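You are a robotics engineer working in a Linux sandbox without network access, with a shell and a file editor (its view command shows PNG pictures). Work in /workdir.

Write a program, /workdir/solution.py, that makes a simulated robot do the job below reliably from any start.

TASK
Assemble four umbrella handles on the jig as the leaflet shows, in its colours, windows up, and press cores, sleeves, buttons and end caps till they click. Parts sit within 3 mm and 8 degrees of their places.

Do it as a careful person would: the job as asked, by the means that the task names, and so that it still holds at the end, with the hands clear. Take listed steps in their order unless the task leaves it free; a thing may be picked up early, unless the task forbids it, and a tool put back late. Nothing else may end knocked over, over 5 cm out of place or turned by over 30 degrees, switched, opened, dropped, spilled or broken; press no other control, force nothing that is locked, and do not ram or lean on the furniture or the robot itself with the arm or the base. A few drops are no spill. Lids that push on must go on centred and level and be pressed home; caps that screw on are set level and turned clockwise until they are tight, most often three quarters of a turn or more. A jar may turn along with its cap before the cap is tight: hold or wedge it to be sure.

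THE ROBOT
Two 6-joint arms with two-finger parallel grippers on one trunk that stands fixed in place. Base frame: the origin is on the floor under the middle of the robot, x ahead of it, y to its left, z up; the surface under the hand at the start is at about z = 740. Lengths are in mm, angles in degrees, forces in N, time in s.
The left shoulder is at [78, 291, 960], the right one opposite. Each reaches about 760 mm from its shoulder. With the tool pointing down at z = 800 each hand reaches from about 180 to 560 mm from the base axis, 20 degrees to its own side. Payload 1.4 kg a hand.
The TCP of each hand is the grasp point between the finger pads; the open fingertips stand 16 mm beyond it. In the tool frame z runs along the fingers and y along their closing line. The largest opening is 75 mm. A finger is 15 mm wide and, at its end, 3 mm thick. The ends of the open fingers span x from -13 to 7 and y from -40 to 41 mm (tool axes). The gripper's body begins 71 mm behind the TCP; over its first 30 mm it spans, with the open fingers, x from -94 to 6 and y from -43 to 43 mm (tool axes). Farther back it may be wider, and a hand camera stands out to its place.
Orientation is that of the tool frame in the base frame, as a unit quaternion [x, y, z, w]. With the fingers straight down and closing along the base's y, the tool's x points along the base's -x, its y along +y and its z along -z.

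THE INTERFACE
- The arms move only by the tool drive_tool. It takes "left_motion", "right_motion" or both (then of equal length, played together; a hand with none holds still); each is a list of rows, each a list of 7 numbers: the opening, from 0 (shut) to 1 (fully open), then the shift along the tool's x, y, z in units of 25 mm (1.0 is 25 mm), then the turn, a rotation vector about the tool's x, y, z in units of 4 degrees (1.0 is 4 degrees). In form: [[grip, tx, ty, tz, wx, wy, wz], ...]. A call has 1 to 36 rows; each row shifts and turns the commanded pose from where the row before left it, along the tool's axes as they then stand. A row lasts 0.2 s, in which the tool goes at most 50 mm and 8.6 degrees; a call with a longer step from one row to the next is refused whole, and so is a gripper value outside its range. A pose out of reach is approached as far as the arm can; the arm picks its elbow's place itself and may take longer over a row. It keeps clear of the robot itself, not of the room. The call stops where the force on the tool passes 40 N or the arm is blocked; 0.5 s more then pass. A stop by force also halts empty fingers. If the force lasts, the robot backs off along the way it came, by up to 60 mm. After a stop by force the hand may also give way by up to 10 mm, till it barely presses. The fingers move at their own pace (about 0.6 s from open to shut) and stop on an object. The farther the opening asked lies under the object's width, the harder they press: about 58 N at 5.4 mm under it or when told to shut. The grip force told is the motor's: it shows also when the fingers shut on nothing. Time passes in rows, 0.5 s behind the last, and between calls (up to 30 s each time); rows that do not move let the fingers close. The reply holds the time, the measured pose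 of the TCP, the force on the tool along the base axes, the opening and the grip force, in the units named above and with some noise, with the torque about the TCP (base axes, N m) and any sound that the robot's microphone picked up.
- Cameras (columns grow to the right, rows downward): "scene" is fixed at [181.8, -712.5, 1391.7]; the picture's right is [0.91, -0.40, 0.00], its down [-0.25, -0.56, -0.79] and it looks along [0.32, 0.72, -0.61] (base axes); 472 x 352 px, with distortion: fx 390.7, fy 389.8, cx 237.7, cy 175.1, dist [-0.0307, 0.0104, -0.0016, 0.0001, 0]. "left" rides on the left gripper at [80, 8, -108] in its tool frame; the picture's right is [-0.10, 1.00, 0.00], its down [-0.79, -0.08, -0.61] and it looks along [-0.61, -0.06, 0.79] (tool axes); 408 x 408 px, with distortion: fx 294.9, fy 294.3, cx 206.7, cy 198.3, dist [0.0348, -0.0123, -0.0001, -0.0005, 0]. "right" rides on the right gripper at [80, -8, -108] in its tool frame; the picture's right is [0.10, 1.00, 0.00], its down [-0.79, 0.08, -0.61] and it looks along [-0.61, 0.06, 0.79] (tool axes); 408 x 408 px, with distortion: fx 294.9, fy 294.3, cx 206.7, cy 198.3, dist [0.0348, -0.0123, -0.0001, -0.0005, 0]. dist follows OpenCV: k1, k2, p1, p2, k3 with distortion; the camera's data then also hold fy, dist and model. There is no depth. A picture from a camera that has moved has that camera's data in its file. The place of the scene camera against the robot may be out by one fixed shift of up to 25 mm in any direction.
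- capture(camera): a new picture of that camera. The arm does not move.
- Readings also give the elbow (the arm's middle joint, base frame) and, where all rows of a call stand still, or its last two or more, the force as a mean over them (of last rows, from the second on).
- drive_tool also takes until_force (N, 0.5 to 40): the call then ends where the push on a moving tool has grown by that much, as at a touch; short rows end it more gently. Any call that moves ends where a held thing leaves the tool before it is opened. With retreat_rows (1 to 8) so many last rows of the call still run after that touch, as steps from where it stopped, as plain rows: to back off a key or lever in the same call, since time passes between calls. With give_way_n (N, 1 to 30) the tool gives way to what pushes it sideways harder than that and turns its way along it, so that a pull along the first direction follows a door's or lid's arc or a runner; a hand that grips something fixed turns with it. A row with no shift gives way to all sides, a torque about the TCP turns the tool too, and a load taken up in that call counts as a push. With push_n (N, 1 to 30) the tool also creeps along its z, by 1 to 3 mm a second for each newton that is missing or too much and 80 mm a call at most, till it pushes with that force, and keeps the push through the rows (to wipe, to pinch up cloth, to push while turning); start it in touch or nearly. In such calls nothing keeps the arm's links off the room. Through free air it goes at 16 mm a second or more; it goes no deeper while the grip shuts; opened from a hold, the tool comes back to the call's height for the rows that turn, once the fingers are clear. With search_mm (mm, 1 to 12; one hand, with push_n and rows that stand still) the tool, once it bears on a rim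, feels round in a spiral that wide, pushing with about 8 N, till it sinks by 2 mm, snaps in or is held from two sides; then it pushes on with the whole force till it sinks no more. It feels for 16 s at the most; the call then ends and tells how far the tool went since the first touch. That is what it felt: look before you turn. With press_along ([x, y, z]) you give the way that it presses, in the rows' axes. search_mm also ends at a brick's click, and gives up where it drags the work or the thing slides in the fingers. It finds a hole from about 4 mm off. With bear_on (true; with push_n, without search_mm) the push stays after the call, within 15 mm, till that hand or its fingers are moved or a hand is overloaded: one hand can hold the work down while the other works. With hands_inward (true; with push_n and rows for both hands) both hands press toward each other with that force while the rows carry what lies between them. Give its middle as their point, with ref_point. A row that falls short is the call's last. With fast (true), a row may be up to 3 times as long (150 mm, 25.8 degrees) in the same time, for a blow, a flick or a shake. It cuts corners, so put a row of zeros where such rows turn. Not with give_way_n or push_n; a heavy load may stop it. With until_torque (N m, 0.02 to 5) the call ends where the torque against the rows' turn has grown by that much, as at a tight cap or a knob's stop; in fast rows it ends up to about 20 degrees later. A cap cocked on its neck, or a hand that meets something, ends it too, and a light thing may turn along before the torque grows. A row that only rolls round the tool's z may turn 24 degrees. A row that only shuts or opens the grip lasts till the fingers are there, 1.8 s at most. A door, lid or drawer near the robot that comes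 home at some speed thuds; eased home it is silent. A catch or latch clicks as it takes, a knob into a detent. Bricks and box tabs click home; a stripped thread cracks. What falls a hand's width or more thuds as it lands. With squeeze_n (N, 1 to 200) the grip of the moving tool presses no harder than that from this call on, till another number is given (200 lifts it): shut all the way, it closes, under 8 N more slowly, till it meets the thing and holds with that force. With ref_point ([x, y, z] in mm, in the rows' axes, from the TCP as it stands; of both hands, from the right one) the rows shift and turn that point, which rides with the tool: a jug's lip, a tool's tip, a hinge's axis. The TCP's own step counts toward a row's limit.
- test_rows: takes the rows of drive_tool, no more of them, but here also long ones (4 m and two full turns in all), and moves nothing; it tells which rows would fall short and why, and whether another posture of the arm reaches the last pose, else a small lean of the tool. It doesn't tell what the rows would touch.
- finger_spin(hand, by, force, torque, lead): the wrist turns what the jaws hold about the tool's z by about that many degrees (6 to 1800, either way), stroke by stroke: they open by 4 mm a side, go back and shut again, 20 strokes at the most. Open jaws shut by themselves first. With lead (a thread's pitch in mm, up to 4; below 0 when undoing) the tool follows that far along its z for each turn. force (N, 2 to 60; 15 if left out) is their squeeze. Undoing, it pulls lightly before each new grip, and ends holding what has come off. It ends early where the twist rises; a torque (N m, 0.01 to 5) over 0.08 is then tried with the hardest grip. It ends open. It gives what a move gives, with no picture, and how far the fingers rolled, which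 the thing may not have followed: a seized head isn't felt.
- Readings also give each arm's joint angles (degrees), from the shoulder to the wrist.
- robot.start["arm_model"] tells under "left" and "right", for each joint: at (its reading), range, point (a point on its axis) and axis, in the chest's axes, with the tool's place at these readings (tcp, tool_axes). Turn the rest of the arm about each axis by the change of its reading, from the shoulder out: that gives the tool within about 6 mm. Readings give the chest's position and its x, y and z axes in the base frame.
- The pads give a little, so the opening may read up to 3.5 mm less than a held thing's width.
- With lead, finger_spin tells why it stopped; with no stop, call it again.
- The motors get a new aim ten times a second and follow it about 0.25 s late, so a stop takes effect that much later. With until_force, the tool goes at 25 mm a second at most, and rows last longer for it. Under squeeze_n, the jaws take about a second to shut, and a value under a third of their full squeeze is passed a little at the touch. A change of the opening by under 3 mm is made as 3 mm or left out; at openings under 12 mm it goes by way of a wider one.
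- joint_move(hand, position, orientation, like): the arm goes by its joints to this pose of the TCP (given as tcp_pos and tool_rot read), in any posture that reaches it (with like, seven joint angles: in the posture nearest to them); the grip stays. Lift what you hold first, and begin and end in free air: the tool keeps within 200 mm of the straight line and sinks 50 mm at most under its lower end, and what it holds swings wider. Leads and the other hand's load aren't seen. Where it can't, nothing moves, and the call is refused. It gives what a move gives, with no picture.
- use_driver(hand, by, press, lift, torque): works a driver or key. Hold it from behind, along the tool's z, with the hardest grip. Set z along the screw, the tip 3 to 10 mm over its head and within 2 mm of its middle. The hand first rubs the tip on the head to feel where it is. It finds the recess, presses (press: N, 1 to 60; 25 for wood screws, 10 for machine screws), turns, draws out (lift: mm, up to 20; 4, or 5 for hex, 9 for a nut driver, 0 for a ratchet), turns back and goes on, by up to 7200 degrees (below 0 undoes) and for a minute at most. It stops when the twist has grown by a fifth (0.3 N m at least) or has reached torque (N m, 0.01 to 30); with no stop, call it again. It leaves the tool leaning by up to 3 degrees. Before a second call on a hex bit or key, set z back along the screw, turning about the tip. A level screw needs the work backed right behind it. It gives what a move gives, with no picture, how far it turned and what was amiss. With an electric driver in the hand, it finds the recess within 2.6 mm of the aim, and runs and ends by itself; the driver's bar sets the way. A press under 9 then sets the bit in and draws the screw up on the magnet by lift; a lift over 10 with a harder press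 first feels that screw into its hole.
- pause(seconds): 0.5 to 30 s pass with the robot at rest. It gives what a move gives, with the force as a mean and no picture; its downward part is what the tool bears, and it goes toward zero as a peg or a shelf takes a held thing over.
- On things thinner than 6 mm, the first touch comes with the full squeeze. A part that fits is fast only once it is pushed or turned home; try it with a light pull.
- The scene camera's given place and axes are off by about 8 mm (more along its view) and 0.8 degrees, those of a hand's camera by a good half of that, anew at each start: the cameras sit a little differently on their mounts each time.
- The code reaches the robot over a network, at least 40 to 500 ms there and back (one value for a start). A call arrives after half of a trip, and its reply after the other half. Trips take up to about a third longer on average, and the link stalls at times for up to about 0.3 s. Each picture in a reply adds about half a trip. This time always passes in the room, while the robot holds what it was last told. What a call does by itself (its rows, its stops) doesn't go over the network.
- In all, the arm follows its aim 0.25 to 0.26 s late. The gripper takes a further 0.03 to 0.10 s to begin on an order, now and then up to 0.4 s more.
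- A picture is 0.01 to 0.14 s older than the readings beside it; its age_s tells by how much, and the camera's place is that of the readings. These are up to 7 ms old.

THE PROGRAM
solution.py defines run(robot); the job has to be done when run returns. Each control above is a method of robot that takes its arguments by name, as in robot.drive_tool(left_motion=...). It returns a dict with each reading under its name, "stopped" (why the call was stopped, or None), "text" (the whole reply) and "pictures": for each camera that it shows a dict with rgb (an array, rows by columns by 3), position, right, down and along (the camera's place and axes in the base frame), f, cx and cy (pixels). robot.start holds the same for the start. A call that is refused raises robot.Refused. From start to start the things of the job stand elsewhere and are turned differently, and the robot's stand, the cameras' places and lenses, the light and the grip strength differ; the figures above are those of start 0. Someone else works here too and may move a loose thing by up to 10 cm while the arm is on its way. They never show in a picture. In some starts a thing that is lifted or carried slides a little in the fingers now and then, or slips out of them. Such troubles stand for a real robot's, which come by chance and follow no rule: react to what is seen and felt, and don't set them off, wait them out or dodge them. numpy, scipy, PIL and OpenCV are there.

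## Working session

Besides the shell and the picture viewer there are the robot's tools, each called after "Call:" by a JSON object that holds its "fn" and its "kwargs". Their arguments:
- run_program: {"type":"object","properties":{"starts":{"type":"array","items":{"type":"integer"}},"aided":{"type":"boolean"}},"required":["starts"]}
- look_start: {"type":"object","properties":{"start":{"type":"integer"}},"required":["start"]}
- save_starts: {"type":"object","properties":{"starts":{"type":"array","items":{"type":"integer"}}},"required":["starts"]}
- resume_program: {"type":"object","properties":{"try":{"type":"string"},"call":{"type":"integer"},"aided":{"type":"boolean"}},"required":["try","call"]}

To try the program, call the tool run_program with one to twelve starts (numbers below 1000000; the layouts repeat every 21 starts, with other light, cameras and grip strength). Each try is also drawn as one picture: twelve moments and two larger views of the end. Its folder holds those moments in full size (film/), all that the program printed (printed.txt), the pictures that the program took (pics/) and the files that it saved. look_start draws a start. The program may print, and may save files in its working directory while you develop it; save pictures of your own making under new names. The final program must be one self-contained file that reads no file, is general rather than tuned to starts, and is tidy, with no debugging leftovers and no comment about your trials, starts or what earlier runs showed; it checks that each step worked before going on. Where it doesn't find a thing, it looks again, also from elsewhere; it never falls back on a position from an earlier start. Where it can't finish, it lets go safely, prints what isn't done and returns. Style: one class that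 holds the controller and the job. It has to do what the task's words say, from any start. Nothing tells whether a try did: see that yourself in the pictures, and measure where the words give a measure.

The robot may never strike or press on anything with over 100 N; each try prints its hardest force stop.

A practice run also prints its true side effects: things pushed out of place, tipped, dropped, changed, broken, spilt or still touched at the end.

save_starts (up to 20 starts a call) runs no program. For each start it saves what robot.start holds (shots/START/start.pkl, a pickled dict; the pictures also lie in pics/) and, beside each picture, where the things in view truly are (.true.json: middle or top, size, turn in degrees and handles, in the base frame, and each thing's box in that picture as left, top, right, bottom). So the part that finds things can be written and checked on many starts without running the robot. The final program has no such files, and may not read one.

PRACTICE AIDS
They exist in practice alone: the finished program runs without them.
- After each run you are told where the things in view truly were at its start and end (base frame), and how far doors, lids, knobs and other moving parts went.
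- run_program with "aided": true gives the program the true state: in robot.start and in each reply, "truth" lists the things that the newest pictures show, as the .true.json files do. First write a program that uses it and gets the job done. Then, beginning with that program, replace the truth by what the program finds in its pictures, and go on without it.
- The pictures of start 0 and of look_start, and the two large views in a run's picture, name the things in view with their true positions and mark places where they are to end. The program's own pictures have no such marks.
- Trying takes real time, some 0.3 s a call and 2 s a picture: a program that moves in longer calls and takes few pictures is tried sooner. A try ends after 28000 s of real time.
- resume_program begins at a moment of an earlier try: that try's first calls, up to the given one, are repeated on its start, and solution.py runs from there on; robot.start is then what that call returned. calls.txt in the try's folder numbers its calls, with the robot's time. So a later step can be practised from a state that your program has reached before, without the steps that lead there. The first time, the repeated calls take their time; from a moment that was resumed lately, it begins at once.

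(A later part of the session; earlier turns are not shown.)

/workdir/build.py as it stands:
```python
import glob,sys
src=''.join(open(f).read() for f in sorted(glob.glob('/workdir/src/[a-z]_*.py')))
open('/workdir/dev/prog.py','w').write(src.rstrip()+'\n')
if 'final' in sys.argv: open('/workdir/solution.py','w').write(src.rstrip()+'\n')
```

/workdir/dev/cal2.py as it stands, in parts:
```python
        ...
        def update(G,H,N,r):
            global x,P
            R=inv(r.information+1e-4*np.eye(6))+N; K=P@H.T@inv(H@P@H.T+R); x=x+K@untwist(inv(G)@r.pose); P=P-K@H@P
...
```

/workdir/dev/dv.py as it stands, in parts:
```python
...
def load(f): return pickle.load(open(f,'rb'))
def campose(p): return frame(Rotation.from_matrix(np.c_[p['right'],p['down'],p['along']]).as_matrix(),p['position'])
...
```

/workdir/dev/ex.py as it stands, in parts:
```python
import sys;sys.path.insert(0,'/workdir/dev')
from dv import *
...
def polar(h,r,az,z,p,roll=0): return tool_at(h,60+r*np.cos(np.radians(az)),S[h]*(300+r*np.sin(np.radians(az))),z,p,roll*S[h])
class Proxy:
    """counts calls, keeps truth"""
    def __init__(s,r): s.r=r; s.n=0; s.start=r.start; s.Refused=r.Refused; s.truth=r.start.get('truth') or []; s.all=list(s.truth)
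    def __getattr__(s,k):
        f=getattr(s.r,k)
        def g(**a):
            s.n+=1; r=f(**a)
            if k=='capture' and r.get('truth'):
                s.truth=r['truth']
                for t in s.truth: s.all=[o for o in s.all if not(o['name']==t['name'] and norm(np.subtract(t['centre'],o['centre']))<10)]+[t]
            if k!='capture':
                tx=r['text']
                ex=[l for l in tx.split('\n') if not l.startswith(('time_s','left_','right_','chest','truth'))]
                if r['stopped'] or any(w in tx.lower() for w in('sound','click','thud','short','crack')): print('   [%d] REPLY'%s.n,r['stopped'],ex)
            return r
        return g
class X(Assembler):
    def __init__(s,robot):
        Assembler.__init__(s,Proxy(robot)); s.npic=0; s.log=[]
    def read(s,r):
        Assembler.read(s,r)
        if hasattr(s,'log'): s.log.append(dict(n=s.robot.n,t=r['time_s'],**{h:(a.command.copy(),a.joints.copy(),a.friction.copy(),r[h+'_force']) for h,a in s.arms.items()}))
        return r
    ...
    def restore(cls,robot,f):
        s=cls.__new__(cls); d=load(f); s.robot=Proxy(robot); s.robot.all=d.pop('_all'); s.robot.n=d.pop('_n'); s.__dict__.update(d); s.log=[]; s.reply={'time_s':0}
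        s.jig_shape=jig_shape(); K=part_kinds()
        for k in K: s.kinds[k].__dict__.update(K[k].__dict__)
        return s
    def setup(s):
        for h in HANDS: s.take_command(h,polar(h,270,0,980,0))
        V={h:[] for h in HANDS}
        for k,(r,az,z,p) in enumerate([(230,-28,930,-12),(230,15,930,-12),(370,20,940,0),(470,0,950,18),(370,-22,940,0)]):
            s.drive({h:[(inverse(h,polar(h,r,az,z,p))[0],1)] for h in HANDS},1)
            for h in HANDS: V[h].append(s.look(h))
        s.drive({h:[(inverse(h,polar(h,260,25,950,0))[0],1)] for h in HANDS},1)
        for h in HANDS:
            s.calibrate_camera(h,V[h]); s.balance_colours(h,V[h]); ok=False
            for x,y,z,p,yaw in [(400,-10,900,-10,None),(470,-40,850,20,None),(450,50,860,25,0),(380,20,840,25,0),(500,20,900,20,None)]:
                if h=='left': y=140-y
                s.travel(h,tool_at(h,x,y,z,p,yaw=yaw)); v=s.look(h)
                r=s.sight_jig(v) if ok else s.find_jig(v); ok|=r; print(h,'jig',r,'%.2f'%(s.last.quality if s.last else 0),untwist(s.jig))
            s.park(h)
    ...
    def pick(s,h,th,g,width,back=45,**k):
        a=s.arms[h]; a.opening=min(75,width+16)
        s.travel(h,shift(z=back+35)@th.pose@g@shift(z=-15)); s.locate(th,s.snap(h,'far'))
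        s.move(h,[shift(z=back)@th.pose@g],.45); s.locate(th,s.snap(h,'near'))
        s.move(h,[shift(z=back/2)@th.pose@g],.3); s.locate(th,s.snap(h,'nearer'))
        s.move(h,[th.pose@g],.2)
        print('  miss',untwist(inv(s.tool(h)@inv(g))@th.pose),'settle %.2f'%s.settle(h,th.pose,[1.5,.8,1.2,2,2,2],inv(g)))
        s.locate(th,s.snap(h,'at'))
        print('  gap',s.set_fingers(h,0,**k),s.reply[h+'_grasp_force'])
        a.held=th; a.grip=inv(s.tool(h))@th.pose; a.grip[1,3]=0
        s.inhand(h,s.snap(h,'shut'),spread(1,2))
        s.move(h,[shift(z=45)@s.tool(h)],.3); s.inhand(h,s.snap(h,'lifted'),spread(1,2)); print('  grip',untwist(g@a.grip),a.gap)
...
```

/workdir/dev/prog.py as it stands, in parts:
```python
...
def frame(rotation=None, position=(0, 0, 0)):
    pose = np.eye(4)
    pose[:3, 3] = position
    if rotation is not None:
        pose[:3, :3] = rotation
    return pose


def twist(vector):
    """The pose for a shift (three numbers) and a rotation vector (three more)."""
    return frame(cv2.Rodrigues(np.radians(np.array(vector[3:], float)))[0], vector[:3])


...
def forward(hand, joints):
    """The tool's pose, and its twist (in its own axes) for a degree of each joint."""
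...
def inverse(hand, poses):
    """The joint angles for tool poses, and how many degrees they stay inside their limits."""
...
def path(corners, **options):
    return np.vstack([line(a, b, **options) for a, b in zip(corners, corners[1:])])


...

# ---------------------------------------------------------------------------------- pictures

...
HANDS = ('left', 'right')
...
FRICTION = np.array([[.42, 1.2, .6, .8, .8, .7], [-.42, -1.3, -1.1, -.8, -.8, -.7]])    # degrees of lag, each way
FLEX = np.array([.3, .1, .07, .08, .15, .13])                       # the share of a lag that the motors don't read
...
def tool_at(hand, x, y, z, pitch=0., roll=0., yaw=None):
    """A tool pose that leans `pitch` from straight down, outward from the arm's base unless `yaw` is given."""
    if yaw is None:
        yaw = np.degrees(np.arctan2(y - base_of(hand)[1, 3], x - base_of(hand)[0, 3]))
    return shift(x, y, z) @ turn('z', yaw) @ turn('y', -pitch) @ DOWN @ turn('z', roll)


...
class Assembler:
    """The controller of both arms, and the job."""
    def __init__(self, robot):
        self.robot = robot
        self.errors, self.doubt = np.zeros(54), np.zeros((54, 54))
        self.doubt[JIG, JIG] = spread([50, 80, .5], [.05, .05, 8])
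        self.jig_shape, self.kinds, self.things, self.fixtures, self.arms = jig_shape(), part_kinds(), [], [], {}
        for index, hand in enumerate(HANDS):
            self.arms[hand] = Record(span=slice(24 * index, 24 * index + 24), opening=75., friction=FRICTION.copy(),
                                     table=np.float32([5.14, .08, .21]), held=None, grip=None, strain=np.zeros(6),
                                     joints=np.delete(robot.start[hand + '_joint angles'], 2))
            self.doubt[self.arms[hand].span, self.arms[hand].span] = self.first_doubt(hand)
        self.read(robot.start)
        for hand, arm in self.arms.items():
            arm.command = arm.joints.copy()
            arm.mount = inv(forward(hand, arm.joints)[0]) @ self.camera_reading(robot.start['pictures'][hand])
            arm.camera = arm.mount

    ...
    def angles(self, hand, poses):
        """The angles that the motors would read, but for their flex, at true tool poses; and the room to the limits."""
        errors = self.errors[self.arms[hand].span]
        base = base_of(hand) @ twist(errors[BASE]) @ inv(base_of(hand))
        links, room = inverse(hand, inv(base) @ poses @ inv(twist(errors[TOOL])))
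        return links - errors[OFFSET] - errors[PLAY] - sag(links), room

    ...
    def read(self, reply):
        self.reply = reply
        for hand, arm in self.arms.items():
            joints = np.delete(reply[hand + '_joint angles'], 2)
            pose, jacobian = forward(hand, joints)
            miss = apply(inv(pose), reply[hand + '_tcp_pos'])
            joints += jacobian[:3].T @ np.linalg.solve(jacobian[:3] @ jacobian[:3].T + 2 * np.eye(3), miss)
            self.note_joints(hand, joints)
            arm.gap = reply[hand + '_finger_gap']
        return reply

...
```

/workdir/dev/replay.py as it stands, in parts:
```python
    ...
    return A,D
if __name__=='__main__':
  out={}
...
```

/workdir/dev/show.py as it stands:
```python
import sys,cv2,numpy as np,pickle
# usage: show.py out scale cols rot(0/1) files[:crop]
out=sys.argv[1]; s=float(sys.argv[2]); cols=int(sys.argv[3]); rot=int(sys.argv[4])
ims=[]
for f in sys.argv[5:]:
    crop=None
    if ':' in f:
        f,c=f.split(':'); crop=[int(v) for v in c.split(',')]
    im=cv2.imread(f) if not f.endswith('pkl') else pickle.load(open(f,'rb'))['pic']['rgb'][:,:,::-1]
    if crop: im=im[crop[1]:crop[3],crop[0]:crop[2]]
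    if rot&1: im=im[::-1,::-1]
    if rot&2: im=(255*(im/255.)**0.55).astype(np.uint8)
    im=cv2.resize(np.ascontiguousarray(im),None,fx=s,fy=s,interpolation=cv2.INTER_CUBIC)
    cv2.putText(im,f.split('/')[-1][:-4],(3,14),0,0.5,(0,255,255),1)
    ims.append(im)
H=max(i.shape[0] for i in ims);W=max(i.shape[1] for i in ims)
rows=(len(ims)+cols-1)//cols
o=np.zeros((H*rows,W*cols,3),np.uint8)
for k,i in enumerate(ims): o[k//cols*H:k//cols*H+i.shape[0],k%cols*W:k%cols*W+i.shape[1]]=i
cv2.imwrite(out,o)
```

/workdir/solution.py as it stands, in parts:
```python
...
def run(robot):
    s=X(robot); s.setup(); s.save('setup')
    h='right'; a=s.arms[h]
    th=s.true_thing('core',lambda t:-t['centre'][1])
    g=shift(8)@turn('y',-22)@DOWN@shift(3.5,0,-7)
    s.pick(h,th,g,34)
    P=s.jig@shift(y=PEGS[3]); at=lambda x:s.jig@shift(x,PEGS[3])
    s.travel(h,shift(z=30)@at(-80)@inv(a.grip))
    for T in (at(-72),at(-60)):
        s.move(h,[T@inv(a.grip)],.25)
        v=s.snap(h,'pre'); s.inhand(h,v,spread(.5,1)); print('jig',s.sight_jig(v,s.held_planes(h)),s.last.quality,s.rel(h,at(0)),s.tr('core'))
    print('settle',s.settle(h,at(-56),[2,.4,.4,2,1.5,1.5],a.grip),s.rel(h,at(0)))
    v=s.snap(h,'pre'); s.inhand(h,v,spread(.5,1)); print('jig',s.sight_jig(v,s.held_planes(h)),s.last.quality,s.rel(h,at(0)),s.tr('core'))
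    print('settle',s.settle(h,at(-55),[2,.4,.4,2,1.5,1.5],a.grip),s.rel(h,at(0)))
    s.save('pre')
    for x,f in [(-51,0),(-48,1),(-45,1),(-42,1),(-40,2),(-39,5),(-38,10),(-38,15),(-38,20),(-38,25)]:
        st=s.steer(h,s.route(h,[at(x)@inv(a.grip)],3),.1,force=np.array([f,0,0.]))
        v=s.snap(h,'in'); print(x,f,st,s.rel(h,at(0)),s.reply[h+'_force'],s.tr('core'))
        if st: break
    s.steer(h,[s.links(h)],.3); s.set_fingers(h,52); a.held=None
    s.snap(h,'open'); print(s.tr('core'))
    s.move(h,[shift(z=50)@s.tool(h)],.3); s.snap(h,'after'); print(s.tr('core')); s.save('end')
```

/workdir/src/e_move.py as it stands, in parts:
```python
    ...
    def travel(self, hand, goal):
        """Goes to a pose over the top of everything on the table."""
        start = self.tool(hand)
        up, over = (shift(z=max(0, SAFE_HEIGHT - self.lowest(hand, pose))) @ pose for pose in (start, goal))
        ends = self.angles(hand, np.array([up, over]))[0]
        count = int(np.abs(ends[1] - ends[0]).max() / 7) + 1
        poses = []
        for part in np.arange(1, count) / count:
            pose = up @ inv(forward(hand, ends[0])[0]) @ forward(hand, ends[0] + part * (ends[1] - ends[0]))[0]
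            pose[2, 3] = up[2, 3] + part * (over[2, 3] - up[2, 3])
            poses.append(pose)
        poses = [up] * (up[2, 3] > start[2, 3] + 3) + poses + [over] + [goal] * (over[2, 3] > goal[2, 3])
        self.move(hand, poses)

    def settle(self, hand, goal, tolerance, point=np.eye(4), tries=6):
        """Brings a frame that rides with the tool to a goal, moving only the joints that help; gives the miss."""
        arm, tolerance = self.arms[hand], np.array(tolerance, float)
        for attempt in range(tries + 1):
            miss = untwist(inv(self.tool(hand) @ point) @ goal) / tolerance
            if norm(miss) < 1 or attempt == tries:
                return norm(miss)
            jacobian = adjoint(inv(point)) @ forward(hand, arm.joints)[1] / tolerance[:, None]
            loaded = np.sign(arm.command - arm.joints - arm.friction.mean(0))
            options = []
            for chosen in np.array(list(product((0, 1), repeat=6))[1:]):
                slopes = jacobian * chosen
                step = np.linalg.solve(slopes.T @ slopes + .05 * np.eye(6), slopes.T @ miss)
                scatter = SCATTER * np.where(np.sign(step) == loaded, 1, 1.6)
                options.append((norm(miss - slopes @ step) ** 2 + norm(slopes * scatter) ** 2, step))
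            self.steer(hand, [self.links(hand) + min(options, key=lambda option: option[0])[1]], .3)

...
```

```bash
cd /workdir && sed -i 's/poses = \[up\] \* (up\[2, 3\] > start\[2, 3\] + 3) + poses + \[over\] + \[goal\] \* (over\[2, 3\] > goal\[2, 3\])/poses = [up] * int(up[2, 3] > start[2, 3] + 3) + poses + [over] + [goal] * int(over[2, 3] > goal[2, 3])/' src/e_move.py && python build.py && cat > dev/mock.py <<'EOF'
import sys,os;sys.path.insert(0,'/workdir/dev')
from dv import *
import json,runpy
class Mock:
    class Refused(Exception): pass
    def __init__(s,n=0):
        s.start=load(f'/workdir/shots/{n}/start.pkl'); s.t=0
        s.start['truth']=sum([json.load(open(f))['things'] for f in glob.glob(f'/workdir/shots/{n}/pics/*.true.json')],[])
        s.l={h:np.delete(s.start[h+'_joint angles'],2) for h in HANDS}; s.c={h:s.l[h].copy() for h in HANDS}; s.g={h:75. for h in HANDS}
        s.m={h:inv(forward(h,s.l[h])[0])@campose(s.start['pictures'][h]) for h in HANDS}
    def q(s,h): return (s.l[h]+FLEX*s.c[h])/(1+FLEX)
    def rep(s):
        s.t+=.6; r=dict(stopped=None,text='',time_s=s.t)
        for h in HANDS:
            r.update({h+'_joint angles':np.insert(s.q(h),2,0).round(1).tolist(),h+'_tcp_pos':forward(h,s.q(h))[0][:3,3].round(1).tolist(),h+'_finger_gap':s.g[h],h+'_force':[0,0,0],h+'_grasp_force':0})
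        return r
    def aim(s,h,T):
        q,m=inverse(h,T)
        if m<-9: print('MOCK out of reach',h,q)
        s.c[h]=q; F=FRICTION*(1+FLEX); s.l[h]=np.clip(s.l[h],q-F[0],q-F[1])
    def drive_tool(s,**k):
        for h in HANDS:
            R=k.get(h+'_motion')
            if R is None: continue
            assert 1<=len(R)<=36; json.dumps(k)
            for r in R:
                assert norm(r[1:4])<=2 and norm(r[4:])<=2.15 and 0<=r[0]<=1,r
                s.aim(h,forward(h,s.c[h])[0]@twist(np.array(r[1:])*[25,25,25,4,4,4])); s.g[h]=r[0]*75 or 30; s.t+=.2
        return s.rep()
    def joint_move(s,hand,position,orientation): s.aim(hand,frame(Rotation.from_quat(orientation).as_matrix(),position)); return s.rep()
    def pause(s,seconds): return s.rep()
    def capture(s,camera):
        p=dict(s.start['pictures'][camera])
        if camera!='scene':
            T=forward(camera,s.q(camera))[0]@s.m[camera]; p.update(position=T[:3,3],right=T[:3,0],down=T[:3,1],along=T[:3,2])
        return dict(stopped=None,text='',pictures={camera:p},truth=s.start['truth'])
if __name__=='__main__':
    os.makedirs('/workdir/tmp/mock',exist_ok=True); os.chdir('/workdir/tmp/mock'); m=Mock(int(sys.argv[1]) if len(sys.argv)>1 else 0)
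    runpy.run_path('/workdir/solution.py')['run'](m); print('mock time',m.t)
EOF
python - <<'EOF'
p='/workdir/dev/ex.py'; s=open(p).read()
s=s.replace("Assembler.__init__(s,Proxy(robot)); s.npic=0","quiet(); Assembler.__init__(s,Proxy(robot)); s.last=None; s.npic=0")
s=s.replace("s=cls.__new__(cls);","quiet(); s=cls.__new__(cls); s.last=None;")
s=s.replace("class Proxy:","def quiet(): sys.stdout=open('out.txt','w',buffering=1)\nclass Proxy:")
open(p,'w').write(s)
EOF
sed -i 's/s.last.quality,s.rel/s.last and s.last.quality,s.rel/' solution.py; python dev/mock.py; tail -25 tmp/mock/out.txt | cut -c1-170
```

```text
left jig False 0.00 [500.   70.  781.8   0.    0.    0. ]
left jig False 0.00 [500.   70.  781.8   0.    0.    0. ]
left jig False 0.00 [500.   70.  781.8   0.    0.    0. ]
left jig False 0.00 [500.   70.  781.8   0.    0.    0. ]
left jig False 0.00 [500.   70.  781.8   0.    0.    0. ]Traceback (most recent call last):
  File "/workdir/dev/mock.py", line 39, in <module>
    runpy.run_path('/workdir/solution.py')['run'](m); print('mock time',m.t)
    ~~~~~~~~~~~~~~~~~~~~~~~~~~~~~~~~~~~~~~~~~~~~~^^^
  File "/workdir/solution.py", line 4, in run
    s=X(robot); s.setup(); s.save('setup')
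                ~~~~~~~^^
  File "/workdir/dev/ex.py", line 53, in setup
    s.travel(h,tool_at(h,x,y,z,p,yaw=yaw)); v=s.look(h)
    ~~~~~~~~^^^^^^^^^^^^^^^^^^^^^^^^^^^^^^
  File "/workdir/dev/prog.py", line 853, in travel
    self.move(hand, poses)
    ~~~~~~~~~^^^^^^^^^^^^^
  File "/workdir/dev/prog.py", line 833, in move
    if self.steer(hand, self.route(hand, poses, max(45 * pace, 6)), pace, share=.9 if pace < .5 else .6, **options):
                        ~~~~~~~~~~^^^^^^^^^^^^^^^^^^^^^^^^^^^^^^^^
  File "/workdir/dev/prog.py", line 828, in route
    raise RuntimeError('a pose is out of reach')
RuntimeError: a pose is out of reach
```

```bash
cd /workdir && python - <<'EOF'
p='/workdir/dev/ex.py'; s=open(p).read()
s=s.replace("                if h=='left': y=140-y\n","                if h=='left': y=140-y\n                if s.angles(h,tool_at(h,x,y,z,p,yaw=yaw))[1]<0: continue\n")
open(p,'w').write(s)
EOF
python dev/mock.py; tail -25 tmp/mock/out.txt | cut -c1-170
```

```text
  inhand Q 0.15 [ 0.32 -0.   -0.19 -0.34 -0.17 -0.13] sd [0.59 0.15 0.36 1.01 0.42 0.5 ]
  grip [-0.2   1.28 -0.48 -0.93  0.4   0.24] 30
  inhand Q 0.16 [ 0.08  0.04 -0.01 -0.04  0.1  -0.18] sd [0.38 0.13 0.24 0.75 0.38 0.43]
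jig False 0.1720297936846972 [-71.37   0.43   1.2    0.02  -0.04  -0.27] []
  inhand Q 0.16 [ 0.04  0.04 -0.04 -0.02 -0.02 -0.21] sd [0.38 0.13 0.24 0.74 0.38 0.42]
jig False 0.2467088019334829 [-59.87   0.11   0.53  -0.01  -0.15  -0.25] []
settle 2.0850126137353957 [-58.19  -0.07   0.66   1.34   0.43  -0.21]
  inhand Q 0.16 [ 0.03 -0.01 -0.03 -0.04 -0.02 -0.03] sd [0.38 0.13 0.24 0.74 0.38 0.42]
jig False 0.17881279224359217 [-58.18  -0.23   0.57   1.31   0.44  -0.25] []
settle 2.3203916918013796 [-58.16  -0.08   0.63   1.3    0.41  -0.24]
STATE pre call 67 t 74.80000000000028
-51 0 None [-50.92  -0.28  -0.11  -0.03   0.01  -0.02] [0, 0, 0] []
-48 1 None [-43.86  -0.11   2.19   0.31  -0.61  -0.3 ] [0, 0, 0] []
-45 1 None [-40.43   1.97   2.5    0.44  -0.94  -0.11] [0, 0, 0] []
-42 1 None [-35.11   1.11   2.83   0.58  -1.28  -0.35] [0, 0, 0] []
-40 2 None [-29.36   4.7    5.59   1.14  -2.24  -0.23] [0, 0, 0] []
-39 5 None [-13.12  11.01  10.3    2.57  -6.16  -0.62] [0, 0, 0] []
-38 10 None [ 31.41  12.59  34.24   4.29 -15.14  -3.56] [0, 0, 0] []
-38 15 None [ 73.49  -0.14  66.57   5.75 -24.    -7.99] [0, 0, 0] []
-38 20 None [105.71  -5.66  97.42   7.68 -31.9  -11.3 ] [0, 0, 0] []
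-38 25 None [133.93 -14.29 130.91   9.59 -39.62 -14.9 ] [0, 0, 0] []
[]
[]
STATE end call 94 t 129.80000000000075
mock time 129.80000000000075
```

```bash
cd /workdir && sed -i 's/+ norm(slopes \* scatter) \*\* 2, step))/+ .3 * norm(slopes * scatter) ** 2, step))/' src/e_move.py && sed -i 's/\[(-51,0),(-48,1),(-45,1),(-42,1),(-40,2),(-39,5),(-38,10),(-38,15),(-38,20),(-38,25)\]/[(-51,0),(-48,0),(-45,0),(-42,0),(-40,0),(-39,1),(-39,2),(-39,4),(-39,8),(-39,12),(-39,16),(-39,20),(-39,25)]/' solution.py && python build.py
```

```text
(no output)
```

Call:
{"fn": "run_program", "kwargs": {"starts": [0,4], "aided": true}}

```text
start 0: the program ran to its end; ended at 104 s after 97 calls; force stops 0; side effects: none; picture: runs/013_start0/film.png
truly, at the start (base frame, mm): beige catch middle [616.0, 19.0, 753.0], turned 52.0 degrees; beige catch middle [355.0, -44.0, 753.0], turned -135.0 degrees; beige catch middle [635.0, -330.0, 753.0], turned -26.0 degrees; beige catch middle [497.0, 8.0, 761.0], turned 150.0 degrees; sprung core middle [351.0, -144.0, 767.0], turned 177.0 degrees; sprung core middle [348.0, -206.0, 767.0], turned 177.0 degrees; sprung core middle [345.0, -268.0, 767.0], turned 177.0 degrees; sprung core middle [341.0, -330.0, 767.0], turned 177.0 degrees; black grip sleeve middle [336.0, 396.0, 770.0], turned 167.0 degrees; blue grip sleeve middle [363.0, 517.0, 770.0], turned 167.0 degrees; pink grip sleeve middle [349.0, 456.0, 770.0], turned 167.0 degrees; teal grip sleeve middle [322.0, 335.0, 770.0], turned 167.0 degrees; red button middle [415.0, -322.0, 744.0], turned -58.0 degrees; white button middle [357.0, -4.0, 744.0], turned 171.0 degrees; black button middle [412.0, -166.0, 744.0], turned 124.0 degrees; yellow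 button middle [431.0, 58.0, 744.0], turned -56.0 degrees
truly, at the end (base frame, mm): beige catch middle [616.0, 19.0, 753.0], turned 52.0 degrees; beige catch middle [355.0, -44.0, 753.0], turned -135.0 degrees; beige catch middle [635.0, -330.0, 753.0], turned -26.0 degrees; beige catch middle [497.0, 8.0, 761.0], turned 150.0 degrees; sprung core middle [483.0, -50.0, 782.0], turned -90.0 degrees; sprung core middle [348.0, -206.0, 767.0], turned 177.0 degrees; sprung core middle [345.0, -268.0, 767.0], turned 177.0 degrees; sprung core middle [341.0, -330.0, 767.0], turned 177.0 degrees; black grip sleeve middle [336.0, 396.0, 770.0], turned 167.0 degrees; teal grip sleeve middle [322.0, 335.0, 770.0], turned 167.0 degrees; red button middle [415.0, -322.0, 744.0], turned -58.0 degrees; white button middle [357.0, -4.0, 744.0], turned 171.0 degrees; black button middle [412.0, -166.0, 744.0], turned 124.0 degrees; yellow button middle [431.0, 58.0, 744.0], turned -56.0 degrees; end cap middle [591.0, 263.0, 770.0], turned -142.0 degrees; end cap middle [579.0, 387.0, 770.0], turned -142.0 degrees

start 4: the program ran to its end; ended at 109 s after 99 calls; force stops 0; side effects: none; picture: runs/013_start4/film.png
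truly, at the start (base frame, mm): beige catch middle [548.0, -164.0, 753.0], turned 136.0 degrees; beige catch middle [387.0, 60.0, 753.0], turned 89.0 degrees; beige catch middle [381.0, 100.0, 753.0], turned -85.0 degrees; beige catch middle [417.0, -142.0, 753.0], turned -119.0 degrees; sprung core middle [319.0, -155.0, 767.0], turned 175.0 degrees; sprung core middle [314.0, -217.0, 767.0], turned 175.0 degrees; sprung core middle [309.0, -278.0, 767.0], turned 175.0 degrees; sprung core middle [304.0, -340.0, 767.0], turned 175.0 degrees; black grip sleeve middle [344.0, 269.0, 770.0], turned -165.0 degrees; blue grip sleeve middle [312.0, 389.0, 770.0], turned -165.0 degrees; pink grip sleeve middle [328.0, 329.0, 770.0], turned -165.0 degrees; teal grip sleeve middle [360.0, 209.0, 770.0], turned -165.0 degrees; red button middle [525.0, -363.0, 746.0], turned -176.0 degrees; white button middle [288.0, -401.0, 744.0], turned 178.0 degrees; black button middle [512.0, -63.0, 752.0], turned -27.0 degrees; yellow button middle [460.0, -263.0, 754.0], turned 58.0 degrees
truly, at the end (base frame, mm): beige catch middle [548.0, -164.0, 753.0], turned 136.0 degrees; beige catch middle [387.0, 60.0, 753.0], turned 89.0 degrees; beige catch middle [381.0, 100.0, 753.0], turned -85.0 degrees; beige catch middle [417.0, -142.0, 753.0], turned -119.0 degrees; sprung core middle [483.0, -100.0, 782.0], turned -90.0 degrees; sprung core middle [314.0, -217.0, 767.0], turned 175.0 degrees; sprung core middle [309.0, -278.0, 767.0], turned 175.0 degrees; sprung core middle [304.0, -340.0, 767.0], turned 175.0 degrees; black grip sleeve middle [344.0, 269.0, 770.0], turned -165.0 degrees; pink grip sleeve middle [328.0, 329.0, 770.0], turned -165.0 degrees; teal grip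 sleeve middle [360.0, 209.0, 770.0], turned -165.0 degrees; red button middle [525.0, -363.0, 746.0], turned -176.0 degrees; white button middle [288.0, -401.0, 744.0], turned 178.0 degrees; black button middle [512.0, -63.0, 752.0], turned -27.0 degrees; yellow button middle [460.0, -263.0, 754.0], turned 58.0 degrees; end cap middle [509.0, 287.0, 770.0], turned -150.0 degrees
```

```bash
cd /workdir && cut -c1-230 runs/013_start0/out.txt; tail -32 runs/013_start4/out.txt | cut -c1-200
```

```text
left jig True 0.76 [519.89  67.54 781.8    0.    -0.     0.46]
left jig True 0.69 [518.88  67.04 781.74  -0.    -0.01  -0.26]
left jig True 0.64 [518.44  66.89 781.73  -0.    -0.    -0.43]
left jig True 0.63 [518.62  66.48 781.72  -0.    -0.    -0.33]
left jig True 0.76 [518.57  66.59 781.72  -0.01  -0.01  -0.29]
right jig True 0.70 [521.83  66.03 781.72  -0.01  -0.    -0.15]
right jig True 0.75 [521.8   66.27 781.7    0.    -0.    -0.06]
right jig True 0.68 [520.67  65.46 781.65   0.    -0.01  -0.31]
STATE setup call 36 t 44.4
  locate core Q 0.65 [-3.05 -6.14 -0.18 -0.41 -0.1  -0.21] -> [ 347.63 -149.97  766.82] sd [0.84 0.13 1.08 1.16 0.83 0.48]
  locate core Q 0.62 [ 0.48  0.85  0.16  0.22 -0.11  0.21] -> [ 348.16 -149.15  766.97] sd [0.66 0.12 0.59 0.93 0.61 0.35]
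  locate core Q 0.57 [-0.37  0.1   0.   -0.01  0.16  0.13] -> [ 347.79 -149.03  766.98] sd [0.6  0.11 0.45 0.8  0.52 0.31]
  miss [-1.82  0.08  0.12 -0.17  0.12  0.11] settle 0.68
  locate core Q 0.51 [-1.21  0.42 -0.04 -0.38  0.97  0.08] -> [ 346.6  -148.55  766.94] sd [0.6  0.11 0.34 0.76 0.46 0.29]
  gap 33.2 57.8
  inhand Q 0.47 [-0.6   0.32 -0.11  0.56  0.92  0.08] sd [0.47 0.08 0.25 0.8  0.35 0.25]
  inhand Q 0.45 [ 0.18 -0.41  0.26 -1.28  0.07  0.23] sd [0.43 0.08 0.24 0.83 0.33 0.24]
  grip [-0.5  -0.1   0.11 -1.08  2.29  0.14] 33.2
  inhand Q 0.46 [ 0.13 -0.08 -0.12 -0.31 -0.06  0.13] sd [0.33 0.07 0.19 0.67 0.32 0.23]
jig True 0.7614368212908844 [-74.36   2.63   2.25  -0.28  -0.36   0.74] [([452.0, -47.0, 782.0], -149.0, 92)]
  inhand Q 0.48 [ 0.12 -0.03 -0.1  -0.17 -0.07 -0.01] sd [0.33 0.07 0.19 0.65 0.3  0.24]
jig True 0.7621103885662144 [-60.43  -1.23   0.54  -0.02  -0.13  -0.25] [([466.0, -51.0, 781.0], -138.0, 92)]
settle 0.6632404420265641 [-56.84   0.06  -0.1    0.5   -0.5   -0.13]
  inhand Q 0.48 [ 0.17 -0.05 -0.09  0.11  0.15 -0.21] sd [0.33 0.07 0.19 0.64 0.32 0.23]
jig True 0.7686220865403944 [-56.74  -0.59  -0.15   0.52  -0.29  -0.33] [([469.0, -50.0, 780.0], -135.0, 92)]
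settle 1.5028924056493773 [-54.4    0.53  -0.08   1.08  -0.33   0.31]
STATE pre call 68 t 78.3
-51 0 None [-49.85   0.78   0.1   -0.07  -0.27   0.29] [-8.3, -5.6, 0.7] [([476.0, -50.0, 781.0], -143.0, 92)]
-48 0 None [-47.05  -0.33   0.75   0.2    0.04  -0.64] [-9.1, -5.5, 1.5] [([479.0, -50.0, 781.0], -133.0, 92)]
-45 0 None [-44.02  -0.52   0.69   0.08   0.24  -0.04] [-8.9, -4.4, 1.3] [([481.0, -50.0, 781.0], -132.0, 91)]
-42 0 None [-44.21  -0.99   0.62  -0.05   0.29   0.38] [-8.6, -3.9, 1.9] [([482.0, -50.0, 781.0], -136.0, 92)]
-40 0 None [-43.77  -0.43   1.18  -0.43   0.93   0.16] [-11.0, -5.5, 2.6] [([482.0, -50.0, 781.0], -128.0, 91)]
-39 1 None [-44.53   0.41   1.5   -0.37   1.02   0.28] [-3.3, 0.5, 6.5] [([482.0, -50.0, 781.0], -129.0, 91)]
-39 2 None [-45.56   0.82   1.14  -0.4    1.07   0.59] [-2.9, 0.6, 8.0] [([482.0, -50.0, 781.0], -133.0, 91)]
-39 4 None [-46.5    1.67  -0.02  -0.24   1.46   0.56] [-15.7, -5.1, 5.6] [([482.0, -50.0, 781.0], -127.0, 91)]
-39 8 None [-48.25   3.58  -0.21   0.03   1.73   0.93] [-7.2, 4.5, 6.9] [([482.0, -50.0, 781.0], -125.0, 91)]
-39 12 None [-50.16   5.3   -1.22   0.25   2.18   1.04] [-13.8, 0.9, 6.1] [([482.0, -50.0, 781.0], -122.0, 91)]
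-39 16 None [-51.65   6.88  -3.58   0.56   2.57   0.99] [-10.7, 5.4, 0.5] [([483.0, -50.0, 782.0], -90.0, 90)]
   [91] REPLY stopped in row 7 (right hand): the arm was blocked; the commanded pose is now the measured one ["right joints allow a turn about the tool's z of: [90.0, -150.0]", 'stops so far: 1', 'stopped in row 7 (right hand): th
-39 20 stopped in row 7 (right hand): the arm was blocked; the commanded pose is now the measured one [-41.03  -1.95   1.34   0.2    0.39   0.01] [-1.4, -0.5, 1.7] [([483.0, -50.0, 782.0], -91.0, 90)]
[([483.0, -50.0, 782.0], -90.0, 90)]
[([483.0, -50.0, 782.0], -90.0, 90)]
STATE end call 97 t 104.1
  locate core Q 0.53 [-1.13  0.51  0.26  0.2   0.08  0.36] -> [ 313.48 -156.69  767.  ] sd [0.59 0.11 0.44 0.85 0.49 0.32]
  miss [-0.34 -0.88  0.31 -0.14  0.06  0.22] settle 0.91
  locate core Q 0.49 [-0.73 -0.83  0.23 -0.3   0.54 -0.09] -> [ 312.69 -157.45  767.24] sd [0.56 0.1  0.33 0.79 0.43 0.29]
  gap 33.1 57.2
  inhand Q 0.43 [-0.66  0.22  0.12 -0.74  0.9  -0.32] sd [0.45 0.09 0.24 0.79 0.31 0.24]
  inhand Q 0.40 [-0.17 -0.32  0.23 -0.88  0.17  0.7 ] sd [0.41 0.08 0.22 0.78 0.33 0.23]
  grip [-1.22 -0.08 -0.44 -2.21  1.62 -0.14] 33.1
  inhand Q 0.39 [ 0.08 -0.16 -0.05 -0.13 -0.18  0.24] sd [0.31 0.07 0.18 0.65 0.3  0.24]
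jig True 0.677897701751795 [-69.65   2.91   1.97   0.52  -0.7    0.5 ] [([457.0, -97.0, 783.0], -128.0, 92)]
  inhand Q 0.40 [ 0.15  0.03 -0.13  0.18  0.32 -0.19] sd [0.32 0.07 0.18 0.64 0.31 0.23]
jig True 0.6732080765118789 [-58.44   0.43   2.5    0.64  -0.38  -0.05] [([467.0, -99.0, 783.0], -129.0, 92)]
settle 1.6465767519427648 [-55.41   0.61   0.2    0.01  -0.34   0.34]
  inhand Q 0.39 [ 0.06  0.    0.02 -0.27  0.14  0.  ] sd [0.32 0.08 0.18 0.64 0.31 0.23]
jig True 0.6680730946723688 [-54.92   0.77   0.6   -0.18  -0.34   0.4 ] [([471.0, -99.0, 781.0], -137.0, 92)]
settle 0.8996741756404746 [-55.58  -0.17   0.29   0.05   0.04  -0.16]
STATE pre call 70 t 82.9
-51 0 None [-52.33   0.43   1.17  -0.01   0.43   0.33] [-7.5, -3.2, 0.9] [([474.0, -99.0, 782.0], -120.0, 91)]
-48 0 None [-47.87  -0.3    0.23  -0.05   0.15  -0.25] [-7.5, -2.9, 1.2] [([478.0, -100.0, 781.0], -127.0, 92)]
-45 0 None [-44.21  -0.09   0.17  -0.12  -0.05   0.08] [-8.7, -2.4, -0.2] [([481.0, -100.0, 781.0], -130.0, 92)]
-42 0 None [-44.19  -0.28   0.39  -0.12   0.5    0.35] [-8.1, -3.7, -0.1] [([482.0, -100.0, 782.0], -119.0, 91)]
-40 0 None [-44.86  -0.32   0.21  -0.21   0.77   0.37] [-10.6, -3.9, 2.6] [([482.0, -100.0, 781.0], -115.0, 91)]
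-39 1 None [-45.34  -0.19   0.1   -0.33   1.35   0.32] [-13.2, -3.7, 3.5] [([482.0, -100.0, 781.0], -104.0, 90)]
-39 2 None [-45.36   0.44   0.42  -0.27   1.35   0.28] [-3.7, 0.9, 5.2] [([482.0, -100.0, 781.0], -104.0, 90)]
-39 4 None [-46.08   0.74   0.12  -0.27   1.54   0.33] [-7.6, 0.1, 4.0] [([482.0, -100.0, 781.0], -104.0, 90)]
-39 8 None [-47.7    1.26  -0.98  -0.33   1.86   0.62] [-11.6, 2.0, 5.3] [([482.0, -100.0, 781.0], -105.0, 90)]
-39 12 None [-49.46   1.79  -1.37  -0.31   2.18   0.74] [-14.0, 2.8, 5.3] [([482.0, -100.0, 781.0], -105.0, 90)]
-39 16 None [-50.06   2.63  -1.7   -0.15   2.3    0.65] [-20.5, 1.8, 7.1] [([483.0, -100.0, 782.0], -91.0, 90)]
   [93] REPLY stopped in row 8 (right hand): the arm was blocked; the commanded pose is now the measured one ["right joints allow a turn about the tool's z of: [90.0, -140.0]", 'stops so far: 1', 'sto
-39 20 stopped in row 8 (right hand): the arm was blocked; the commanded pose is now the measured one [-41.44  -1.6    0.86  -0.16   0.69  -0.14] [0.4, 1.5, 1.4] [([483.0, -100.0, 782.0], -90.0, 90)]
[([483.0, -100.0, 782.0], -90.0, 90)]
[([483.0, -100.0, 782.0], -90.0, 90)]
STATE end call 99 t 108.6
```

```bash
cd /workdir && grep REPLY runs/013_start0/out.txt | cut -c1-700; sed -n 84,95p runs/013_start0/calls.txt | cut -c1-200; python - <<'EOF'
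import sys;sys.path.insert(0,'dev')
from dv import *
for s in (0,4):
    L=load(f'runs/013_start{s}/log.pkl')
    for l in L[-26:-3]:
        c,q,f,F=l['right']; print(l['n'],l['t'],'q',q,'lag',c-q,'%.0f'%norm(forward('right',c)[0][:3,3]-forward('right',q)[0][:3,3]),F)
    print(f)
EOF
```

```text
   [91] REPLY stopped in row 7 (right hand): the arm was blocked; the commanded pose is now the measured one ["right joints allow a turn about the tool's z of: [90.0, -150.0]", 'stops so far: 1', 'stopped in row 7 (right hand): the arm was blocked; the commanded pose is now the measured one']
84 90.7 s capture
85 92.5 s drive_tool
86 92.6 s capture
87 94.8 s drive_tool
88 94.8 s capture
89 97.2 s drive_tool
90 97.3 s capture
91 99.9 s drive_tool
92 99.9 s capture
93 101.0 s drive_tool
94 102.0 s drive_tool
95 102.0 s capture
55 65.3 q [ 33.29  40.6   87.62  34.82 101.5   31.8 ] lag [ 0.39  1.08  0.27 -1.08 -0.13  0.63] 10 [1.1, -0.6, 2.8]
56 67.3 q [ 32.91  45.25  87.26  29.88 101.6   31.2 ] lag [-0.5   1.28 -1.13 -0.99 -0.22 -0.36] 9 [-6.7, -3.2, 1.1]
58 68.9 q [ 31.42  47.41  83.6   31.4  100.89  31.  ] lag [-0.22  1.48 -1.49  1.01 -0.37 -0.35] 6 [-8.0, -3.9, 1.6]
60 70.2 q [ 31.42  47.77  83.19  29.9  100.79  30.7 ] lag [-0.44  1.37 -1.08 -0.65 -0.27 -0.47] 8 [-4.9, -2.3, 1.1]
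61 71.4 q [ 31.18  47.81  83.18  30.88 100.51  30.7 ] lag [-0.56  1.33 -1.07  1.04 -0.78 -0.6 ] 7 [-6.5, -2.2, 1.8]
63 72.8 q [ 31.09  47.84  83.1   30.89 100.3   30.4 ] lag [-0.46  1.3  -0.99 -1.11 -0.57 -0.48] 9 [-7.3, -3.9, 1.3]
64 73.7 q [ 31.03  48.04  82.77  30.76 100.19  30.41] lag [-0.4   1.1  -0.66 -1.43 -0.46 -0.49] 8 [-7.7, -4.0, 1.6]
65 74.7 q [ 31.03  47.98  82.87  29.99 100.29  30.2 ] lag [-0.4   1.16 -0.76 -0.88 -0.56 -0.59] 7 [-4.3, -2.3, 2.1]
66 75.9 q [ 31.02  47.97  82.89  30.5  100.09  30.  ] lag [-0.4   1.17 -0.78  1.12 -0.76 -0.39] 8 [-5.2, -2.0, 0.6]
67 77.1 q [30.99 47.98 82.84 31.24 99.9  30.3 ] lag [-0.37  1.16 -0.73  0.56 -0.57  0.69] 7 [-6.7, -3.4, 1.0]
68 78.3 q [30.98 48.01 82.81 30.5  99.81 30.  ] lag [-0.36  1.13 -0.69 -1.03 -0.48 -0.61] 7 [-6.9, -2.5, -0.1]
69 80.1 q [ 31.29  49.3   80.2   32.5  100.81  29.9 ] lag [ 0.33  1.38 -1.44  1.05  0.97  0.98] 5 [-8.3, -5.6, 0.7]
71 81.4 q [ 30.7   49.81  79.02  33.41 100.5   30.5 ] lag [-0.48  1.37 -1.23  0.84 -0.75  0.53] 6 [-9.1, -5.5, 1.5]
73 82.9 q [ 30.49  50.45  77.81  34.13 100.2   29.7 ] lag [-0.38  1.27 -0.9   0.44 -0.53 -0.62] 7 [-8.9, -4.4, 1.3]
75 84.2 q [ 30.47  50.51  77.76  33.96 100.41  29.3 ] lag [-0.36  1.69 -1.62 -1.15  1.23 -0.41] 13 [-8.6, -3.9, 1.9]
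77 85.9 q [ 30.44  51.22  76.18  35.67 100.42  29.6 ] lag [-0.53  1.77 -1.34 -0.65  1.43  0.71] 13 [-11.0, -5.5, 2.6]
79 87.4 q [ 30.43  51.2   76.27  35.57 100.49  29.5 ] lag [-0.93  1.94  0.37 -3.85  2.1  -0.65] 22 [-3.3, 0.5, 6.5]
81 88.9 q [ 30.43  51.21  76.26  35.46 100.49  29.31] lag [-1.16  1.81  0.15 -5.03  2.65 -0.45] 26 [-2.9, 0.6, 8.0]
83 90.6 q [ 30.4   51.38  75.93  35.53 100.4   29.6 ] lag [-1.58  1.39 -2.17 -7.67  3.82  0.65] 47 [-15.7, -5.1, 5.6]
85 92.5 q [ 30.27  51.27  76.11  35.22 100.31  29.4 ] lag [ -2.35   1.01  -1.06 -12.51   6.08  -0.5 ] 67 [-7.2, 4.5, 6.9]
87 94.8 q [ 30.16  51.38  75.97  34.99 100.21  29.7 ] lag [ -3.15   0.43  -1.84 -17.44   8.35   0.57] 99 [-13.8, 0.9, 6.1]
89 97.2 q [ 30.02  51.21  76.01  34.55 100.2   29.8 ] lag [ -3.91  -3.22  -2.77 -22.15  10.54  -0.89] 151 [-10.7, 5.4, 0.5]
91 99.9 q [ 30.17  50.77  76.9   34.47 100.01  29.4 ] lag [ -4.96  -3.26  -4.57 -27.23  12.9   -0.48] 190 [-1.4, -0.5, 1.7]
[[ 0.4   1.77  0.6   0.1   1.43  0.73]
 [-0.53 -1.26 -1.45 -1.38 -0.49 -0.5 ]]
59 70.5 q [26.53 40.32 96.14 22.03 97.79 23.  ] lag [-0.26  1.06 -0.74  0.55  0.79 -0.73] 7 [-5.4, -1.5, 1.4]
60 71.7 q [26.54 40.32 96.11 20.7  98.09 22.7 ] lag [-0.27  1.06 -0.71 -1.25  0.67 -0.43] 9 [-6.7, -1.7, 1.1]
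61 72.9 q [26.5  40.29 96.17 20.88 98.1  23.3 ] lag [-0.24  1.09 -0.77  1.23  0.65  0.76] 7 [-2.5, -1.0, 1.6]
62 74.2 q [26.53 40.31 96.15 21.84 97.69 23.5 ] lag [-0.27  1.07 -0.75  0.59 -0.54  0.56] 5 [-4.7, -2.5, 0.6]
63 75.4 q [26.49 40.32 96.13 20.72 97.5  22.7 ] lag [-0.23  1.06 -0.73 -1.12 -0.36 -0.46] 7 [-5.8, -1.7, 1.8]
65 76.8 q [26.49 40.31 96.14 21.15 97.4  22.5 ] lag [-0.23  1.07 -0.74  0.92 -0.26 -0.26] 6 [-4.6, -1.2, 0.2]
66 78.0 q [26.33 40.29 96.13 21.62 97.29 23.3 ] lag [-0.25  1.09 -0.73  0.44 -0.15  0.71] 5 [-5.9, -2.8, 1.1]
67 79.2 q [26.32 40.31 96.13 20.82 97.29 23.6 ] lag [-0.24  1.07 -0.73 -0.94 -0.15  0.56] 7 [-4.4, -2.1, 1.7]
68 80.5 q [26.32 40.3  96.11 21.5  97.29 22.9 ] lag [-0.24  1.08 -0.71  0.6  -0.15 -0.39] 6 [-5.1, -1.4, 0.5]
69 81.7 q [26.34 40.27 96.19 20.61 97.29 23.4 ] lag [-0.26  1.11 -0.8  -0.63 -0.14  0.73] 6 [-4.6, -1.3, 0.9]
70 82.9 q [26.3  40.29 96.15 21.06 97.3  23.1 ] lag [-0.22  1.09 -0.75  0.84 -0.15 -0.62] 6 [-5.0, -2.7, 1.1]
71 84.3 q [26.1  41.09 94.38 22.28 96.9  22.6 ] lag [-0.31  1.27 -1.43  0.09 -0.29 -0.51] 6 [-7.5, -3.2, 0.9]
73 86.0 q [25.9  41.7  93.55 22.16 97.4  23.  ] lag [-0.33  1.16 -1.27 -1.35  0.65  0.41] 11 [-7.5, -2.9, 1.2]
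75 87.6 q [25.77 42.07 92.9  22.31 97.21 22.4 ] lag [-0.4   1.21 -1.33  0.21 -0.6  -0.6 ] 6 [-8.7, -2.4, -0.2]
77 88.8 q [25.59 42.46 91.98 23.3  96.8  22.1 ] lag [-0.47  1.33 -1.3  -0.38 -0.48 -0.46] 8 [-8.1, -3.7, -0.1]
79 90.4 q [25.52 42.69 91.69 23.5  96.89 22.2 ] lag [-0.61  1.57 -1.59 -2.21  0.85  0.65] 17 [-10.6, -3.9, 2.6]
81 92.0 q [25.41 43.07 90.87 24.39 96.9  22.3 ] lag [-0.93  1.51 -1.63 -4.32  1.49  0.59] 26 [-13.2, -3.7, 3.5]
83 93.8 q [25.4  43.04 90.95 24.32 96.9  22.4 ] lag [-1.1   1.41  0.15 -5.59  1.95  0.48] 24 [-3.7, 0.9, 5.2]
85 95.6 q [25.39 43.07 90.88 24.26 97.   22.3 ] lag [-1.47  1.14 -0.29 -8.19  2.78 -0.73] 38 [-7.6, 0.1, 4.0]
87 97.4 q [25.28 43.03 90.88 24.07 97.11 22.1 ] lag [ -2.1    0.68  -1.3  -13.31   4.54  -0.58] 70 [-11.6, 2.0, 5.3]
89 99.2 q [25.17 43.04 90.86 23.84 97.21 22.1 ] lag [ -2.74   0.19  -2.3  -18.4    6.3   -0.62] 103 [-14.0, 2.8, 5.3]
91 101.2 q [25.1  43.   90.82 23.42 97.4  22.3 ] lag [ -3.42  -0.27  -3.27 -23.3    7.96  -0.87] 136 [-20.5, 1.8, 7.1]
93 104.2 q [25.31 42.83 90.98 23.87 96.9  22.3 ] lag [ -4.37  -3.06  -4.44 -29.08  10.33  -0.92] 191 [0.4, 1.5, 1.4]
[[ 0.26  1.57  0.38  0.1   0.85  0.65]
 [-0.61 -0.69 -1.59 -1.5  -0.47 -0.49]]
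```

```bash
cd /workdir && ls runs/013_start0/cap* | tr '\n' ' ' | sed 's#runs/013_start0/##g'; R=runs/013_start0; python dev/show.py tmp/a.png 1 4 3 $R/cap_000* $R/cap_003* $R/cap_005* $R/cap_008* $R/cap_012* $R/cap_019* $R/cap_021* $R/cap_022*
```

```text
cap_000_far.pkl cap_001_near.pkl cap_002_nearer.pkl cap_003_at.pkl cap_004_shut.pkl cap_005_lifted.pkl cap_006_pre.pkl cap_007_pre.pkl cap_008_pre.pkl cap_009_in.pkl cap_010_in.pkl cap_011_in.pkl cap_012_in.pkl cap_013_in.pkl cap_014_in.pkl cap_015_in.pkl cap_016_in.pkl cap_017_in.pkl cap_018_in.pkl cap_019_in.pkl cap_020_in.pkl cap_021_open.pkl cap_022_after.pkl 
```

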